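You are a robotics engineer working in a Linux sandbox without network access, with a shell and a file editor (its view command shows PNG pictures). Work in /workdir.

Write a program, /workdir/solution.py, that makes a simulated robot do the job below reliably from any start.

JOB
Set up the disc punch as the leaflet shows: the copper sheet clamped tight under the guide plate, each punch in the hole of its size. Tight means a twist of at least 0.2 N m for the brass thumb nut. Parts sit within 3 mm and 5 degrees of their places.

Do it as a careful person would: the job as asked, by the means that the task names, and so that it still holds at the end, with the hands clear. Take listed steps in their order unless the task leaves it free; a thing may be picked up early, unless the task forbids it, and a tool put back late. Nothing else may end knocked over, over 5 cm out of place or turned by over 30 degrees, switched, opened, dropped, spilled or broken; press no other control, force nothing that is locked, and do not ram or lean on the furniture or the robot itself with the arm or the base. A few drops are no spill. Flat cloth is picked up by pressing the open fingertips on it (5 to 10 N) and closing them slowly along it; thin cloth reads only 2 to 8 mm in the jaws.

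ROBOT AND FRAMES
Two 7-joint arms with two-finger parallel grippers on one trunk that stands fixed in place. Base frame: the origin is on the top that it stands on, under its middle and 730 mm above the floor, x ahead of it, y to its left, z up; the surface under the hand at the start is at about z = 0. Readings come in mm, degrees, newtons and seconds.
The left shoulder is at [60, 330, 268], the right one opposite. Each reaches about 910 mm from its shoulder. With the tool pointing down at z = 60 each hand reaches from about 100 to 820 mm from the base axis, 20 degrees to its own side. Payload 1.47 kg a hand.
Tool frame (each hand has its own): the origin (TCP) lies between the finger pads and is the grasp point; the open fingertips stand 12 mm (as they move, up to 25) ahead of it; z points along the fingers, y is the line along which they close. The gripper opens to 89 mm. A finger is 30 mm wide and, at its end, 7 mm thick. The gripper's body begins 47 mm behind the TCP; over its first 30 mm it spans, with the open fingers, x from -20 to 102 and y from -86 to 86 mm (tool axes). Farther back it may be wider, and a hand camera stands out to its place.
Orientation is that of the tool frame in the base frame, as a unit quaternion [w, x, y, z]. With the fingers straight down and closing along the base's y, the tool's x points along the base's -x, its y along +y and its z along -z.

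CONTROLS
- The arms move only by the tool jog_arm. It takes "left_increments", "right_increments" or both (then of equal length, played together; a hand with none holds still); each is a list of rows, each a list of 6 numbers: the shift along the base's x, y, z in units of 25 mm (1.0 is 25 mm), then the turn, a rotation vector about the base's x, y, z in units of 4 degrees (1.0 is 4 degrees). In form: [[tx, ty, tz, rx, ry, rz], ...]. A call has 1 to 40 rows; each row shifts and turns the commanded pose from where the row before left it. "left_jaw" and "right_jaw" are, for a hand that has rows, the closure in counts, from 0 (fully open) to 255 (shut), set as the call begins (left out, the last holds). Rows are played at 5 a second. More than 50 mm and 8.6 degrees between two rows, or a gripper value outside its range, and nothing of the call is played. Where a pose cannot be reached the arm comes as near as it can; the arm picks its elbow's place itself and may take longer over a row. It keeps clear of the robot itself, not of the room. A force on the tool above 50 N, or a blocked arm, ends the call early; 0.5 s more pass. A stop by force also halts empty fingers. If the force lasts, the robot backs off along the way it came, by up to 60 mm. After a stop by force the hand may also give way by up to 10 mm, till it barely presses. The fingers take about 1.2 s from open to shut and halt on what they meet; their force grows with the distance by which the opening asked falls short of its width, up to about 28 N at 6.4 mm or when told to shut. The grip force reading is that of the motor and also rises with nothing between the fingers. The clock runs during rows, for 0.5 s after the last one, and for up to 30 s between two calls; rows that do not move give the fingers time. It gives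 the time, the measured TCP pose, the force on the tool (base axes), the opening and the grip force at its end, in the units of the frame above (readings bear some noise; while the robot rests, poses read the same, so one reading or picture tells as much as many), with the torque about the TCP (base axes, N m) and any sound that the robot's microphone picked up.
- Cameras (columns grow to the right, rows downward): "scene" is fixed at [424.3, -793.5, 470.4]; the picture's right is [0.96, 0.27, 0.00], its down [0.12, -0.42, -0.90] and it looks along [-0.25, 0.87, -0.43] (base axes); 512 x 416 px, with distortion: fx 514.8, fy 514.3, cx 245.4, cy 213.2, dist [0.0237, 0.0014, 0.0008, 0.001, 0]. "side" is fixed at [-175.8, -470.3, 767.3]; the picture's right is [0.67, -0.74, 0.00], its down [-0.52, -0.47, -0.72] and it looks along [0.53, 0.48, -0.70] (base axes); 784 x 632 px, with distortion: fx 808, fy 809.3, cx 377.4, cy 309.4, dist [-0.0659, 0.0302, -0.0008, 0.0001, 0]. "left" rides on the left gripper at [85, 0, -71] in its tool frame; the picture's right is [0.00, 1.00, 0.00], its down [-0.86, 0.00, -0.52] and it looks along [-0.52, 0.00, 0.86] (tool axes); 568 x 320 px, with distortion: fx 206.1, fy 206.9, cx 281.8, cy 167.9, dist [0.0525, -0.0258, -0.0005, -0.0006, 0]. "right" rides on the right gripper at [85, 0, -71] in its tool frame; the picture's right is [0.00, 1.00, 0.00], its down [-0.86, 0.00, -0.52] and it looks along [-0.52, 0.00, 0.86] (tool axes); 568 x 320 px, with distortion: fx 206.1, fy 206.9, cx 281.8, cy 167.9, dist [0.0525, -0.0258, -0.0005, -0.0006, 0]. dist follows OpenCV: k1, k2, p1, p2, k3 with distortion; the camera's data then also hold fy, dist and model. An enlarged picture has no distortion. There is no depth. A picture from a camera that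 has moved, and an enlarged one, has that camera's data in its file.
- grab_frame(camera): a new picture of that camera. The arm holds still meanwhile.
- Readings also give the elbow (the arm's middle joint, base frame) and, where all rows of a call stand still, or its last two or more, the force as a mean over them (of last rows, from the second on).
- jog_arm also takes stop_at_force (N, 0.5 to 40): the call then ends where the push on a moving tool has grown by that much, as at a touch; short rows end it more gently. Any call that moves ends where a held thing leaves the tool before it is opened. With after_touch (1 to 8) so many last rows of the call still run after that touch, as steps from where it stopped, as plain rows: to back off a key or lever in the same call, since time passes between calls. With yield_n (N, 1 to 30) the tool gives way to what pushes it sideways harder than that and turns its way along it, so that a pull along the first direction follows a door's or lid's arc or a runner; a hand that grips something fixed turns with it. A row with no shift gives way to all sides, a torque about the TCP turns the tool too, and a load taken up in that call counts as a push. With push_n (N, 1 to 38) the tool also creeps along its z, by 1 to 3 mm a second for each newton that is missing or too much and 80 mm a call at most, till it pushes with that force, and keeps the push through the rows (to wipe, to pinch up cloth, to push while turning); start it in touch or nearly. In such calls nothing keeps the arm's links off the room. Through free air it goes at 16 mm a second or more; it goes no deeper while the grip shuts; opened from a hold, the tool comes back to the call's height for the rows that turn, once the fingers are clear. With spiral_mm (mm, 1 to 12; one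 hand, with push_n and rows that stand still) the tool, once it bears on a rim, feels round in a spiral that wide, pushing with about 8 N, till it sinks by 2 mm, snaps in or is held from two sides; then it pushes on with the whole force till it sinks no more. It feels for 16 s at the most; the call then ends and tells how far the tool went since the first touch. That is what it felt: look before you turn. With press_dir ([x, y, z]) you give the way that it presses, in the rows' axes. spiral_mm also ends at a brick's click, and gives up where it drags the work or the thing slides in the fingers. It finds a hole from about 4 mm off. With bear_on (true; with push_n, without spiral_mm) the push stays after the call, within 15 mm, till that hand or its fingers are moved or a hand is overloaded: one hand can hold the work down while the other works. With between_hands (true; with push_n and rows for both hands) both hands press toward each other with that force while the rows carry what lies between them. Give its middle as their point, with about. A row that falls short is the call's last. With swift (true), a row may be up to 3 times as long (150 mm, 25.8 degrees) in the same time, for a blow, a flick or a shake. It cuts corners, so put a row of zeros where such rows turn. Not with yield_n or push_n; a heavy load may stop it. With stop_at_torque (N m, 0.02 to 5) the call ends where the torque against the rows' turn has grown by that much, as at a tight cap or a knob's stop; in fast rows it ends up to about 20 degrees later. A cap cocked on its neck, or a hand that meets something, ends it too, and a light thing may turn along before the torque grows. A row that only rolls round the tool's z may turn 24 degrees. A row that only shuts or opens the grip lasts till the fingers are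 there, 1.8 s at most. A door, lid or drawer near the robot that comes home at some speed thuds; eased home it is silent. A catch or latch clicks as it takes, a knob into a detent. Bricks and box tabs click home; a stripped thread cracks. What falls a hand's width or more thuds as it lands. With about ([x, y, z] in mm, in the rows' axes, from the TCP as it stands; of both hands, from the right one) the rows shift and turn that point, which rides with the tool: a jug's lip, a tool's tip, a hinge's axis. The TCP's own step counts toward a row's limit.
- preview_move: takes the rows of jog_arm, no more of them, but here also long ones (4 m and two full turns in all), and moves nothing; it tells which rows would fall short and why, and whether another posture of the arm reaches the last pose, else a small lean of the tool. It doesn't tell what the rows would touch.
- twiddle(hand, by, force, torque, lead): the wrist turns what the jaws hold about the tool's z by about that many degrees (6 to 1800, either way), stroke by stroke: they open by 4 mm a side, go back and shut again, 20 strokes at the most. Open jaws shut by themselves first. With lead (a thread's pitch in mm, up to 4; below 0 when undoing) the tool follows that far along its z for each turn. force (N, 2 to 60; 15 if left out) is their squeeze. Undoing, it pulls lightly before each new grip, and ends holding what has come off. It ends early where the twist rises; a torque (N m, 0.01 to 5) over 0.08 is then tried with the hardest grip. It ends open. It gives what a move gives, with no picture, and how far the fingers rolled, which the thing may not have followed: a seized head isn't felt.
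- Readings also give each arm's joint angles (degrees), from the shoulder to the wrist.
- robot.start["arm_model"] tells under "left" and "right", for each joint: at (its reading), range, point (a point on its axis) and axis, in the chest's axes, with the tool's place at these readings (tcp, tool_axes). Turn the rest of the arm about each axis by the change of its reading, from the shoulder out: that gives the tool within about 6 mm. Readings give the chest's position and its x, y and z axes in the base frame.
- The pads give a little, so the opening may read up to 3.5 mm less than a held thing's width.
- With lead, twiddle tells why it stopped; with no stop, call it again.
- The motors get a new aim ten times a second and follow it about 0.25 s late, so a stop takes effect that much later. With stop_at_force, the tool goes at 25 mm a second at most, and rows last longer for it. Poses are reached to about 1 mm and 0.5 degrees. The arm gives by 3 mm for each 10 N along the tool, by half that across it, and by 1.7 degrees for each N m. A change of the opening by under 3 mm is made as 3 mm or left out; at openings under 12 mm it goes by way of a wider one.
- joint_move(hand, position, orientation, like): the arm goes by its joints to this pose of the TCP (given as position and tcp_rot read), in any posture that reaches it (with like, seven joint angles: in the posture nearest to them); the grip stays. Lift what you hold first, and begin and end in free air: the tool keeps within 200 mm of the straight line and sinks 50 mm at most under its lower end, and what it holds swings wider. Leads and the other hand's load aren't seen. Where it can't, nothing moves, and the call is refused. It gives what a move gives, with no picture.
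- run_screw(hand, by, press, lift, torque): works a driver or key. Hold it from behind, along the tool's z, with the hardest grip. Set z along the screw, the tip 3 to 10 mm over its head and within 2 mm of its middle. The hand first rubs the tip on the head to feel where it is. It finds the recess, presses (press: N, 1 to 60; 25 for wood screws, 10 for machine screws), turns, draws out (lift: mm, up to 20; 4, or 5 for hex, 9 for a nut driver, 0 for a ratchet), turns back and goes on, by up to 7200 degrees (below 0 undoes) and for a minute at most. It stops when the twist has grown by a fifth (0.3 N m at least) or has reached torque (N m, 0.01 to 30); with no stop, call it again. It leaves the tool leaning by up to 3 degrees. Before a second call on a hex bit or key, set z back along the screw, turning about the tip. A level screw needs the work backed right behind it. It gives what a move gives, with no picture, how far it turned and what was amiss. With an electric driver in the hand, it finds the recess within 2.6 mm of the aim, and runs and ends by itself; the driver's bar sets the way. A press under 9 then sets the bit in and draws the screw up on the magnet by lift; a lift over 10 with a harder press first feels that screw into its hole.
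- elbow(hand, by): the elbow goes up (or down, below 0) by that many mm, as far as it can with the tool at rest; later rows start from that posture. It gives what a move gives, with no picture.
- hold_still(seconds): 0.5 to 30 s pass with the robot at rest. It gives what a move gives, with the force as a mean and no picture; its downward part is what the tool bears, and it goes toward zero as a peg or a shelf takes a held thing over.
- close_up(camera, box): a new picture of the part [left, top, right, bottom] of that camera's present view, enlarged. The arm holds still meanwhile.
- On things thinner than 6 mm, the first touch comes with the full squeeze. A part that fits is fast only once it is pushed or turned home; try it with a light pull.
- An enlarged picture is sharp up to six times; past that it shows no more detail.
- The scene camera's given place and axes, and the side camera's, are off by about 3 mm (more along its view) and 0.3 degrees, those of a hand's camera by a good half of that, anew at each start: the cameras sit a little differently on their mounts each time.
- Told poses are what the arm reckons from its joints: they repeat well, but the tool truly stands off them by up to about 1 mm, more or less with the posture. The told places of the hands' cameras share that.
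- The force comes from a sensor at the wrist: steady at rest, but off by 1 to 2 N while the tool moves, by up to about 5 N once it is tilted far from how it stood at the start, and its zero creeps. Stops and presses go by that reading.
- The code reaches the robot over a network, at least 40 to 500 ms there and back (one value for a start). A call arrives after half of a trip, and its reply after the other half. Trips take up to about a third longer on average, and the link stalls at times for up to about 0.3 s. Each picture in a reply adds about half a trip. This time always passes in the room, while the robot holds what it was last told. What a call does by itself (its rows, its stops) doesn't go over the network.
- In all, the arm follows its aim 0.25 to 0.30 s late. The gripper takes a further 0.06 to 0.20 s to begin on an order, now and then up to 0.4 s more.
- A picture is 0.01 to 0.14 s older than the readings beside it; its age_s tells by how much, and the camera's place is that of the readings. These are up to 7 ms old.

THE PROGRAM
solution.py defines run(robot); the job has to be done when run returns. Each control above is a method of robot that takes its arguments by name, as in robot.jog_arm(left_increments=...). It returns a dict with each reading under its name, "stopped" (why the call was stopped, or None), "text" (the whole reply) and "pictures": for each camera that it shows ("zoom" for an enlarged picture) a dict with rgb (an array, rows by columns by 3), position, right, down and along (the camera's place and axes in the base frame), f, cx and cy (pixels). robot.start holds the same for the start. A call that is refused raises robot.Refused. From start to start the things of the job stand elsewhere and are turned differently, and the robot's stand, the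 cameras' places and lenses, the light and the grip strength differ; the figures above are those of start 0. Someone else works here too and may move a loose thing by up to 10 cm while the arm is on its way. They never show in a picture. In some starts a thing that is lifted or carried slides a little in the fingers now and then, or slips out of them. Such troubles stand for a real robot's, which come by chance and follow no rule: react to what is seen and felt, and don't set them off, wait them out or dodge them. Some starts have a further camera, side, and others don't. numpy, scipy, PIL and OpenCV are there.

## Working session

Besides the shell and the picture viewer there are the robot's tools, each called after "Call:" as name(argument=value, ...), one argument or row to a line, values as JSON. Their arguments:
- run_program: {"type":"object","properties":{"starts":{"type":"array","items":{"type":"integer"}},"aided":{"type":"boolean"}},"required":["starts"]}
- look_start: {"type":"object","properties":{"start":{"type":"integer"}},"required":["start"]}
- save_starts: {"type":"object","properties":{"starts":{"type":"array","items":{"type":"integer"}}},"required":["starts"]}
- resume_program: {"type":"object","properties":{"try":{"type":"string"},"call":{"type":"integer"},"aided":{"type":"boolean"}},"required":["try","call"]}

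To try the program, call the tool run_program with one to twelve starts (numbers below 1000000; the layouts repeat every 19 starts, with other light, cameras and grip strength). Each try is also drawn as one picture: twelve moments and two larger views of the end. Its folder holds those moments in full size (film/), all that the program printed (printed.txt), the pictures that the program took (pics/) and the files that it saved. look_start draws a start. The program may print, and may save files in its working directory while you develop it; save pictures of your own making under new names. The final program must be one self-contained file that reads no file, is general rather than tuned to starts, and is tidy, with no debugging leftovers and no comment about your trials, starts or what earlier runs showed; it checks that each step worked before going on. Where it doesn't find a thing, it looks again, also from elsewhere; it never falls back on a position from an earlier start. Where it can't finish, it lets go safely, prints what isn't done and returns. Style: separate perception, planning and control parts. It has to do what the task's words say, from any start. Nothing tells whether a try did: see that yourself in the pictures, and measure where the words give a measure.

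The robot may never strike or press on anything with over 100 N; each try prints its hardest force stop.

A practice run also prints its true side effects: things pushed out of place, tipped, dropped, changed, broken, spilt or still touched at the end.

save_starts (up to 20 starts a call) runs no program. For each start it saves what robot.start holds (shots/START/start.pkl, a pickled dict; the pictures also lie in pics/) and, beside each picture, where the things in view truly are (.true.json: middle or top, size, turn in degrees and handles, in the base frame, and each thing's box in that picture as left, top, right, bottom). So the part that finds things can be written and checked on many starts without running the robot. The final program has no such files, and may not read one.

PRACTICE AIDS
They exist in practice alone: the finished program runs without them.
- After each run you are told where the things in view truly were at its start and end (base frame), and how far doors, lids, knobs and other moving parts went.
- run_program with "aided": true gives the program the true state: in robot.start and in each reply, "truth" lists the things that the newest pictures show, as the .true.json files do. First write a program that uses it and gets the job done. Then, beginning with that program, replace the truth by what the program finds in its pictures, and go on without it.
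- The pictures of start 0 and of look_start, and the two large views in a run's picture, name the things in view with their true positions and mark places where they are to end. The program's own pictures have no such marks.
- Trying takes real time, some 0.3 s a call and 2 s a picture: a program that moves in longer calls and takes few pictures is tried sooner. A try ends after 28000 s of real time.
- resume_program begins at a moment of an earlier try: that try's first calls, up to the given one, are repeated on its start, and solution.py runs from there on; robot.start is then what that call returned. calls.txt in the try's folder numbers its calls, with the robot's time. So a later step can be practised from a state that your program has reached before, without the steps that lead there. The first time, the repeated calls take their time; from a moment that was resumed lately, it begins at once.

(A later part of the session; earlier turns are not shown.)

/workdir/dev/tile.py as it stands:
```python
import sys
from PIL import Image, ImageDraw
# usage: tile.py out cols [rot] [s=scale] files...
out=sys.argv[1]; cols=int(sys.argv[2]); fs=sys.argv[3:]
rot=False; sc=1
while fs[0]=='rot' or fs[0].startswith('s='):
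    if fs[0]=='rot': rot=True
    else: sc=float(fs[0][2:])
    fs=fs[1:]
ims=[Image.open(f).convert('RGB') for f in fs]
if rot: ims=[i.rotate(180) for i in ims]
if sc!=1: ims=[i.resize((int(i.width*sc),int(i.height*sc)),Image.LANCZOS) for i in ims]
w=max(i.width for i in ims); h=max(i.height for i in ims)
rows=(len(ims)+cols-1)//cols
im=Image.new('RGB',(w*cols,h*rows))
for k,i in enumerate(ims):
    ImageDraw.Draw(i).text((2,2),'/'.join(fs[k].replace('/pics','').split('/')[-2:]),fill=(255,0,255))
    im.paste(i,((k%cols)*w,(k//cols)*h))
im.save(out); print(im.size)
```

Call:
run_program(
  starts=[9],
  aided=true,
)

```text
start 9: the program ran to its end; ended at 94 s after 348 calls; force stops 0; side effects: none; picture: runs/010_start9/film.png
truly, at the start (base frame, mm): copper sheet middle [271.0, 152.0, 17.0], turned -67.0 degrees; guide plate middle [363.0, 190.0, 21.0], turned -67.0 degrees; ten millimetre punch middle [428.0, -271.0, 35.0], turned -81.0 degrees; twelve millimetre punch middle [439.0, -343.0, 35.0], turned -81.0 degrees; fourteen millimetre punch middle [433.0, -307.0, 35.0], turned -81.0 degrees; sixteen millimetre punch middle [304.0, -75.0, 30.0], turned -119.0 degrees; nineteen millimetre punch middle [335.0, -145.0, 30.0], turned -43.0 degrees; twenty-two millimetre punch middle [218.0, -127.0, 30.0], turned 14.0 degrees; twenty-five millimetre punch middle [478.0, -149.0, 30.0], turned 160.0 degrees; brass thumb nut middle [282.0, -27.0, 9.0], turned 41.0 degrees; brass thumb nut middle [461.0, 124.0, 9.0], turned 103.0 degrees; punch stand middle [454.0, -285.0, 10.0], turned -81.0 degrees; blue t-shirt middle [388.0, -548.0, 27.0], its own corners (two of the hem, then the upper outer ends) [[437.0, -493.0, 39.0],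 [438.0, -644.0, 6.0], [292.0, -563.0, 5.0], [420.0, -474.0, 31.0]], the middle of its top edge [433.0, -482.0, 6.0], 25% lying open; plate rest middle [317.0, 171.0, 8.0], turned -67.0 degrees; punch leaflet middle [632.0, -48.0, 133.0], turned -90.0 degrees; shirt tray middle [290.0, -556.0, 20.0], turned -90.0 degrees
truly, at the end (base frame, mm): copper sheet middle [271.0, 152.0, 17.0], turned -67.0 degrees; guide plate middle [363.0, 190.0, 21.0], turned -67.0 degrees; ten millimetre punch middle [428.0, -271.0, 35.0], turned -81.0 degrees; twelve millimetre punch middle [439.0, -343.0, 35.0], turned -81.0 degrees; fourteen millimetre punch middle [433.0, -307.0, 35.0], turned -81.0 degrees; sixteen millimetre punch middle [304.0, -75.0, 30.0], turned -119.0 degrees; nineteen millimetre punch middle [335.0, -145.0, 30.0], turned -43.0 degrees; twenty-two millimetre punch middle [218.0, -127.0, 30.0], turned 14.0 degrees; twenty-five millimetre punch middle [478.0, -149.0, 30.0], turned 160.0 degrees; brass thumb nut middle [282.0, -27.0, 9.0], turned 41.0 degrees; brass thumb nut middle [461.0, 124.0, 9.0], turned 103.0 degrees; punch stand middle [454.0, -285.0, 10.0], turned -81.0 degrees; blue t-shirt middle [388.0, -548.0, 27.0], its own corners (two of the hem, then the upper outer ends) [[437.0, -493.0, 39.0], [438.0, -644.0, 6.0], [292.0, -563.0, 5.0], [420.0, -474.0, 31.0]], the middle of its top edge [433.0, -482.0, 6.0], 25% lying open; shirt tray middle [290.0, -556.0, 20.0], turned -90.0 degrees; purple t-shirt middle [197.0, -565.0, 24.0], its own corners (two of the hem, then the upper outer ends) [[152.0, -543.0, 5.0], [184.0, -547.0, 6.0], [135.0, -534.0, 7.0], [227.0, -619.0, 5.0]], the middle of its top edge [204.0, -496.0, 6.0], 28% lying open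; gold end ball middle [290.0, 542.0, 7.0], turned -90.0 degrees
4.9 -584.2  379.9] [-42.8, -21.9, -1.6, 113.6, -0.6, 88.4, 0.6] None
(120, -261) l 594  a7 a7 a6 a6 a7 a7 a7 a7 a7 a7 a7 a7
(104, -183) l 514  a8 a7 a8 a7 a7 a7 a8 a8 a7 a8 a8 a8
(82, -203) l 533  a7 a7 a7 a6 a6 a7 a7 a7 a7 a7 a7 a7
(197, -302) l 646  a8 a7 a7 a8 a8 a8 a8 a8 a8 a8 a8 a8
(143, -276) l 611  a7 a7 a6 a7 a7 a7 a7 a7 a7 a7 a7 a7
(209, -357) l 702  a8 a7 a8 a9 a9 a9 a9 a9 a9 a9 a9 a8
(127, -246) l 579  a7 a7 a6 a6 a7 a7 a7 a7 a7 a7 a7 a7
(172, -446) l 784  x7 x7 x7 x7 x7 x7 x7 x7 x7 x7 x7 x7
right 35.0 [  61.5 -690.2  379.6] [-86.9, -22.0, -2.2, 113.7, -0.9, 88.2, 1.0] None
(120, -261) l 594  a7 a7 a7 a7 a7 a7 a7 a7 a7 a7 a7 a7
(104, -183) l 514  a8+ a8+ a8+ a8+ a8 a8 a8+ a8+ a8+ a8+ a8+ a8+
(82, -203) l 533  a8 a8 a8 a8 a7 a7 a8 a8 a7 a7 a8 a8
(197, -302) l 646  a8 a8 a7 a7 a8 a8 a7 a8 a8 a8 a8 a8
(143, -276) l 611  a7 a7 a7 a7 a7 a7 a7 a7 a7 a7 a7 a7
(209, -357) l 702  a8 a7 a7 a7 a8 a7 a8 a8 a8 a8 a8 a8
(127, -246) l 579  a7 a7 a7 a7 a7 a7 a7 a7 a7 a7 a7 a7
(172, -446) l 784  a6 a6 x7 x7 a7 a7 x7 x7 x7 x7 x7 x7
left 59.5 [314.7 584.7 380.2] [-43.4, -21.9, -1.2, 113.5, -0.5, 88.3, 0.4] None
right 62.9 [ 389.9 -330.8  380.2] [-0.2, -27.5, 0.1, 117.9, 0.0, 89.7, 0.0] None
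(120, -261) r 91  b7 b7 b7 b7 b7 b7 b8 b7 b7 b7 b7 b7
(172, -446) r 161  b8 x9+ ok ok ok ok ok ok ok ok ok b8
(104, -183) r 153  b8 x9+ x9+ x9+ x9+ x9+ x9+ x9+ x9+ x9+ x9+ b8
(82, -203) r 128  b8 x9+ b8 b8 x9+ b9+ b9+ x9+ b8 b8 x9+ b8
(197, -302) r 139  b8 x9+ b8 b8 x9+ x9+ x9+ x9+ b8 b9 x9+ b8
(143, -276) r 99  b7 b7 b7 b7 b8 b8 b8 b8 b7 b7 b8 b7
(203, -285) r 149  b8 x9+ b9 b9 x9+ x9+ x9+ x9+ b9 b9 x9+ b8
(209, -357) r 151  b8 x9+ b9 b9 x9+ x9+ x9+ x9+ b9 b9 x9+ b8
(127, -246) r 107  b7 b8 b7 b8 b8 b8 b8 b8 b8 b7 b8 b8
(193, -285) r 140  b8 x9+ b8 b8 x9+ x9+ x9+ x9+ b8 b8 x9+ b8
(83, -131) r 200  x9+ ok ok ok ok ok ok ok ok ok ok ok
(39, -98) r 232  ok ok ok b9 ok ok b9 b8+ ok b9 ok ok
........................................................................................................................................................................................................................................................................................................................................................................................................................................................................................................................................................................................................................
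```

```bash
cd /workdir; head -c 1300 runs/010_start9/printed.txt; P=runs/010_start9/pics; ls $P/*.png | tail -2| xargs python3 dev/tile.py v/a.png 2 s=0.7
```

```text
left 6.7 [370.9 111.8 380.3] [31.8, -18.1, 2.6, 110.3, 0.7, 87.8, -0.5] None
right 10.7 [ 314.9 -584.2  379.9] [-42.8, -21.9, -1.6, 113.6, -0.6, 88.4, 0.6] None
(120, -261) l 594  a7 a7 a6 a6 a7 a7 a7 a7 a7 a7 a7 a7
(104, -183) l 514  a8 a7 a8 a7 a7 a7 a8 a8 a7 a8 a8 a8
(82, -203) l 533  a7 a7 a7 a6 a6 a7 a7 a7 a7 a7 a7 a7
(197, -302) l 646  a8 a7 a7 a8 a8 a8 a8 a8 a8 a8 a8 a8
(143, -276) l 611  a7 a7 a6 a7 a7 a7 a7 a7 a7 a7 a7 a7
(209, -357) l 702  a8 a7 a8 a9 a9 a9 a9 a9 a9 a9 a9 a8
(127, -246) l 579  a7 a7 a6 a6 a7 a7 a7 a7 a7 a7 a7 a7
(172, -446) l 784  x7 x7 x7 x7 x7 x7 x7 x7 x7 x7 x7 x7
right 35.0 [  61.5 -690.2  379.6] [-86.9, -22.0, -2.2, 113.7, -0.9, 88.2, 1.0] None
(120, -261) l 594  a7 a7 a7 a7 a7 a7 a7 a7 a7 a7 a7 a7
(104, -183) l 514  a8+ a8+ a8+ a8+ a8 a8 a8+ a8+ a8+ a8+ a8+ a8+
(82, -203) l 533  a8 a8 a8 a8 a7 a7 a8 a8 a7 a7 a8 a8
(197, -302) l 646  a8 a8 a7 a7 a8 a8 a7 a8 a8 a8 a8 a8
(143, -276) l 611  a7 a7 a7 a7 a7 a7 a7 a7 a7 a7 a7 a7
(209, -357) l 702  a8 a7 a7 a7 a8 a7 a8 a8 a8 a8 a8 a8
(127, -246) l 579  a7 a7 a7 a7 a7 a7 a7 a7 a7 a7 a7 a7
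(172, -446) l 784  a6 a6 x7 x7 a7 a7 x7 x7 x7 x7 x7 x7
left 59.5 [314.7 584.7 380.2] [-43.4, -21.9, -1.2, 113.5, -0.5, 88.3, 0.4] None
right 62.9 [ 389.9 -330.8  380.2] [-0.2, -27.5, 0.1, 117.9, 0.0, 89.7, 0.0] None
(120, (1096, 442)
```

View /workdir/v/a.png

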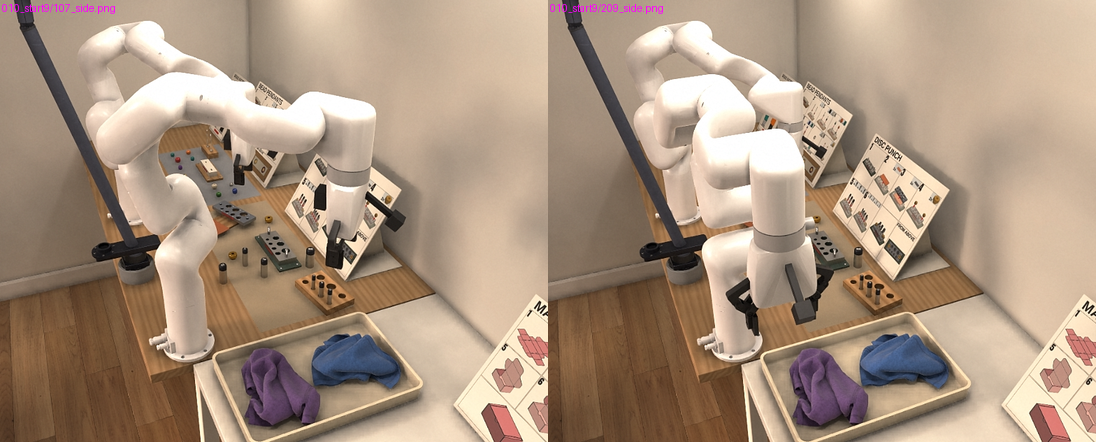

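```bash
cd /workdir; ls; ls dev runs; cat dev/lib0.py
```

```text
dev
pics
runs
shots
solution.py
start0
v
dev:
geo.py
geo2.py
lib0.py
list_truth.py
pr.sh
tile.py

runs:
002_start1
003_start1
004_start1
005_start1
006_start1
007_start1
008_start1
009_start9
010_start9
import numpy as np, pickle, time, cv2
from scipy.spatial.transform import Rotation as Rot
np.set_printoptions(precision=2,suppress=True,linewidth=200)
def rz(deg): return Rot.from_euler('z',deg,degrees=True).as_matrix()
def down(h,pitch=0): return rz(h)@np.diag([-1.,1,-1])@Rot.from_euler('y',pitch,degrees=True).as_matrix()
A=np.radians(31.2)
CAM_R=np.array([[0,1,0],[-np.cos(A),0,-np.sin(A)],[-np.sin(A),0,np.cos(A)]]).T
CAM_P=np.array([85,0,-71.])
class Arm:
    def __init__(s,robot,hand):
        s.robot=robot; s.hand=hand; s.take(robot.start); s.h=np.degrees(np.arctan2(-s.R[1,0],-s.R[0,0]))
    def take(s,r):
        s.r=r; h=s.hand
        s.p=np.array(r[h+'_position']); q=r[h+'_tcp_rot']; s.R=Rot.from_quat(list(q[1:])+[q[0]]).as_matrix()
        s.f=np.array(r.get(h+'_mean force',r[h+'_wrist_force'])); s.w=r[h+'_gripper_width']; s.j=r[h+'_joint angles']; s.tq=r[h+'_torque']; s.gf=r[h+'_grip_force']
        return r
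    def jog(s,rows,jaw=None,**k):
        if jaw is not None: k[s.hand+'_jaw']=int(jaw)
        return s.take(s.robot.jog_arm(**{s.hand+'_increments':[[float(x) for x in r] for r in rows]},**k))
    def go(s,p,h=None,pitch=0,step=35,rest=1,**k):
        d=np.array(p,float)-s.p
        if h is None: h=s.h
        dh=h-s.h
        fix=Rot.from_matrix(down(h,pitch)@(rz(dh)@s.R).T).as_rotvec(degrees=True)
        n=max(1,int(np.ceil(max(np.linalg.norm(d)/step,abs(dh)/8))))
        rows=[list(d/n/25)+[0,0,dh/n/4]]*n
        m=int(np.ceil(np.linalg.norm(fix)/8))
        rows+=[[0,0,0]+list(fix/m/4)]*m+[[0]*6]*rest
        s.h=h
        while len(rows)>40: s.jog(rows[:30],**k); rows=rows[30:]
        return s.jog(rows,**k)
    def rel(s,d,n=1,rest=0,**k):
        return s.jog([list(np.array(d)/n/25)+[0,0,0]]*n+[[0]*6]*rest,**k)
    def show(s,t=''):
        print(t,'t',s.r['time'],'p',s.p,'f',s.f,'tq',s.tq,'w',s.w,'gf',s.gf,'stop',s.r['stopped'])
    def extra(s):
        print('   |'+' | '.join(l for l in s.r['text'].split('\n') if not l.startswith(('left_','right_','chest','time'))))
    def zoom(s,c,r):
        pc=(s.R@CAM_R).T@(np.array(c)-s.p-s.R@CAM_P)
        u=281.8+206.1*pc[0]/pc[2]; v=167.9+206.9*pc[1]/pc[2]; a=206*r/pc[2]; b=a*320/568
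        return s.robot.close_up(camera=s.hand,box=[int(max(0,u-a)),int(max(0,v-b)),int(min(568,u+a)),int(min(320,v+b))])['pictures']['zoom']
    def grab(s): return s.robot.grab_frame(camera=s.hand)['pictures'][s.hand]
def fzoom(robot,cam,c,r):
    p=robot.start['pictures'][cam] if cam in robot.start['pictures'] else robot.grab_frame(camera=cam)['pictures'][cam]
    d=np.array(c)-p['position']; z=d@p['along']
    u=p['cx']+p['f']*(d@p['right'])/z; v=p['cy']+p['f']*(d@p['down'])/z; a=p['f']*r/z
    return robot.close_up(camera=cam,box=[int(u-a),int(v-a*.8),int(u+a),int(v+a*.8)])
SH={'left':np.array([60,330.]),'right':np.array([60,-330.])}
def polar(a,p):
    d=np.array(p[:2])-SH[a.hand]; return np.hypot(*d),np.degrees(np.arctan2(d[1],d[0]))
def path(a,p,h,zt):
    r0,d0=polar(a,a.p); r1,d1=polar(a,p)
    rho0=a.h-d0; j=180+a.j[6]*(1 if a.hand=='left' else -1); rho0+=360*round((j-rho0)/360)
    rho1=(h-d1)%360
    pts=[np.r_[a.p,rho0+d0]]
    for t in np.linspace(0,1,9)[1:]:
        r=r0+(r1-r0)*t; d=d0+(d1-d0)*t
        pts.append(np.r_[SH[a.hand]+r*np.array([np.cos(np.radians(d)),np.sin(np.radians(d))]),a.p[2]+(zt-a.p[2])*t,d+rho0+(rho1-rho0)*t])
    pts.append(np.r_[p,pts[-1][3]])
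    return [[*(d[:3]/25),0,0,d[3]/4] for d in np.diff(pts,axis=0)]
def jm(a,d,r,z,rho=180):
    s=1 if a.hand=='right' else -1
    q=Rot.from_matrix(down(d+rho)).as_quat()
    a.take(a.robot.joint_move(hand=a.hand,position=[*(SH[a.hand]+r*rz(d)[:2,0]),z],orientation=[q[3],*q[:3]],like=[s*d,-30,0,125,0,85,s*(180-rho)])); a.h=d+rho
    print(a.hand,a.r['time'],a.p,a.j,a.r['stopped'])
```

```bash
cd /workdir; cat dev/geo.py; cat dev/geo2.py; cat dev/tile.py; cat dev/pr.sh; cat dev/list_truth.py
```

```text
import pickle,numpy as np,cv2,sys
sys.path.insert(0,'dev')
from lib0 import *
from scipy.optimize import least_squares
from scipy.ndimage import map_coordinates, gaussian_filter
log=pickle.load(open('runs/003_start1/log.pkl','rb'))
def cam(p,he=np.zeros(6)):
    R=np.array([p['right'],p['down'],p['along']]).T
    return p['position']+R@he[:3], R@Rot.from_rotvec(np.radians(he[3:])).as_matrix()
def proj(p,X,he=np.zeros(6)):
    c,R=cam(p,he); d=(X-c)@R
    return np.stack([p['cx']+p['f']*d[...,0]/d[...,2],p['cy']+p['f']*d[...,1]/d[...,2]],-1)
def ortho(p,c,z,w,h,s,he=np.zeros(6)):
    yy,xx=np.meshgrid(c[1]+w-np.arange(int(2*w*s))/s,c[0]+h-np.arange(int(2*h*s))/s)
    uv=proj(p,np.stack([xx,yy,0*xx+z],-1),he).astype(np.float32)
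    return cv2.remap(p['rgb'],uv[...,0],uv[...,1],cv2.INTER_CUBIC)
if __name__=='__main__':
    for t,pp,R,p in log:
        c,Rc=cam(p); Rt=Rc@CAM_R.T
        print(t,Rt.T@(c-pp),Rot.from_matrix(R.T@Rt).as_rotvec(degrees=True),p['f'],p['rgb'].shape)
    ims=[ortho(log[i][3],(320,-48),25,105,45,3.7) for i in (0,5,3,9)]+[ortho(log[i][3],(379,189),27,105,45,3.7) for i in (11,16)]
    cv2.imwrite('v/a.png',np.vstack([np.hstack(ims[i:i+2]) for i in (0,2,4)])[...,::-1])
from geo import *
import sys
useTCP=len(sys.argv)>1
if useTCP:
    for t,pp,R,p in log:
        Rc=R@CAM_R; p['position']=pp+R@CAM_P; p['right'],p['down'],p['along']=Rc.T
# model frame: u along the length (to the robot's right), v to the back
H0=np.array([[-39,11.5,9.6],[-3,11.5,11.1],[36,11.5,12.6],[-41,-16,5.1],[-15,-16,6.1],[12,-16,7.1],[41,-16,8.1]])
HP=np.vstack([H0+[0,0,.8],[[-66,0,5],[66,0,5]]])
def model(H,L,W):
    P=[];N=[];I=[]
    for i,(x,y,r) in enumerate(H):
        a=np.linspace(0,2*np.pi,40,endpoint=False); n=np.c_[np.cos(a),np.sin(a)]
        P.append([x,y]+r*n);N.append(n);I+=[i]*40
    t=np.linspace(-.9,.9,40)
    for n in ([1,0],[-1,0],[0,1],[0,-1]):
        n=np.array(n); P.append((n+np.outer(t,n[::-1]))*[L/2,W/2]); N.append(np.tile(-n,(40,1)));I+=[-1]*40
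    return np.vstack(P),np.vstack(N),np.array(I)
def world(P,pose):
    return np.c_[P,0*P[:,0]]@rz(pose[3]).T+pose[:3]
def unpack(x):
    return x[:6],dict(die=(x[6:10],x[14:35].reshape(7,3),156,x[35]),plate=(x[10:14],x[36:63].reshape(9,3),156,x[63]))
x=np.r_[np.zeros(6),321,-48,27,-90,379,189,27,-88,H0.ravel(),56,HP.ravel(),56]
def measure(p,P,N,pose,he,rng):
    g=gaussian_filter(p['rgb'].astype(float).mean(2),.6)
    s=np.arange(-rng,rng+.01,.1)
    Q=P[:,None]+N[:,None]*s[None,:,None]
    uv=proj(p,world(Q.reshape(-1,2),pose),he).reshape(len(P),len(s),2)
    v=map_coordinates(g,[uv[...,1],uv[...,0]],order=3,cval=np.nan)
    d=np.gradient(v,axis=1); ok=np.isfinite(d).all(1); d[~ok]=0
    k=d.argmax(1); ok&=(k>0)&(k<len(s)-1)&(d.max(1)>.8)
    return uv[np.arange(len(P)),k],ok
def back(p,uv,pose,he):
    c,R=cam(p,he); d=np.c_[(uv-[p['cx'],p['cy']])/p['f'],np.ones(len(uv))]@R.T
    X=c+d*((pose[2]-c[2])/d[:,2])[:,None]
    return ((X-pose[:3])@rz(pose[3]))[:,:2]
for rng in (3.5,2,1.2,.8):
    he,M=unpack(x); obs=[]
    for t,_,_,p in log:
        P,N,I=model(*M[t][1:]); obs.append(measure(p,P,N,M[t][0],he,rng))
    def res(x,sep=False):
        he,M=unpack(x); out=[]; mm={t:model(*M[t][1:]) for t in M}
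        for (t,_,_,p),(uv,ok) in zip(log,obs):
            P,N,I=mm[t]; out.append(((back(p,uv,M[t][0],he)-P)*N).sum(1)[ok])
        return out if sep else np.concatenate(out+[he[:3]/1.5*.3,he[3:]/.2*.3])
    x=least_squares(res,x,loss='cauchy',f_scale=.25,max_nfev=20).x
he,M=unpack(x); print(he)
for t in M: print(t,*M[t])
for (t,_,_,p),(uv,ok) in zip(log,obs):
    P,N,I=model(*M[t][1:])
    f=lambda d:((back(p,uv,M[t][0]+d,he)-P)*N).sum(1)[ok]
    r=least_squares(f,np.zeros(4),loss='cauchy',f_scale=.15); print(t,r.x,np.median(abs(r.fun)).round(3),ok.sum())
import sys
from PIL import Image, ImageDraw
# usage: tile.py out cols [rot] [s=scale] files...
out=sys.argv[1]; cols=int(sys.argv[2]); fs=sys.argv[3:]
rot=False; sc=1
while fs[0]=='rot' or fs[0].startswith('s='):
    if fs[0]=='rot': rot=True
    else: sc=float(fs[0][2:])
    fs=fs[1:]
ims=[Image.open(f).convert('RGB') for f in fs]
if rot: ims=[i.rotate(180) for i in ims]
if sc!=1: ims=[i.resize((int(i.width*sc),int(i.height*sc)),Image.LANCZOS) for i in ims]
w=max(i.width for i in ims); h=max(i.height for i in ims)
rows=(len(ims)+cols-1)//cols
im=Image.new('RGB',(w*cols,h*rows))
for k,i in enumerate(ims):
    ImageDraw.Draw(i).text((2,2),'/'.join(fs[k].replace('/pics','').split('/')[-2:]),fill=(255,0,255))
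    im.paste(i,((k%cols)*w,(k//cols)*h))
im.save(out); print(im.size)
grep -v '^   |$' $1/printed.txt | sed "s/ stop None//; s/the force on the tool changed by as much as was asked; the commanded pose now lies on the row's line, as far along as the tool got/FORCE/g; s/left joints allow a turn about the tool's z of/turn/; s/right joints allow a turn about the tool's z of/turn/; s/  */ /g" | cut -c1-${2:-700}
import pickle,json,glob,sys
for s in range(20):
    d=pickle.load(open(f'shots/{s}/start.pkl','rb'))
    print('==',s,d['left_position'],d['right_position'],d['chest position'],d['chest axes'][0], d['pictures']['scene']['position'], d['pictures']['scene']['f'],d['pictures']['left']['f'],d['pictures']['right']['f'])
    T={}
    for f in glob.glob(f'shots/{s}/pics/*.true.json'):
        for t in json.load(open(f))['things']:
            T[(t['name'],tuple(t.get('centre',t.get('top',[]))))]=t
    out=[]
    for k,t in sorted(T.items()):
        if 'bead' in t['name']: continue
        if 'size' not in t: out.append(str({a:b for a,b in t.items() if a!='box'})); continue
        out.append(f"{t['name'].replace(' millimetre punch','').replace('brass thumb ','')} {[int(x) for x in t['centre']]} {int(t['yaw'])}")
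    print('; '.join(out))
```

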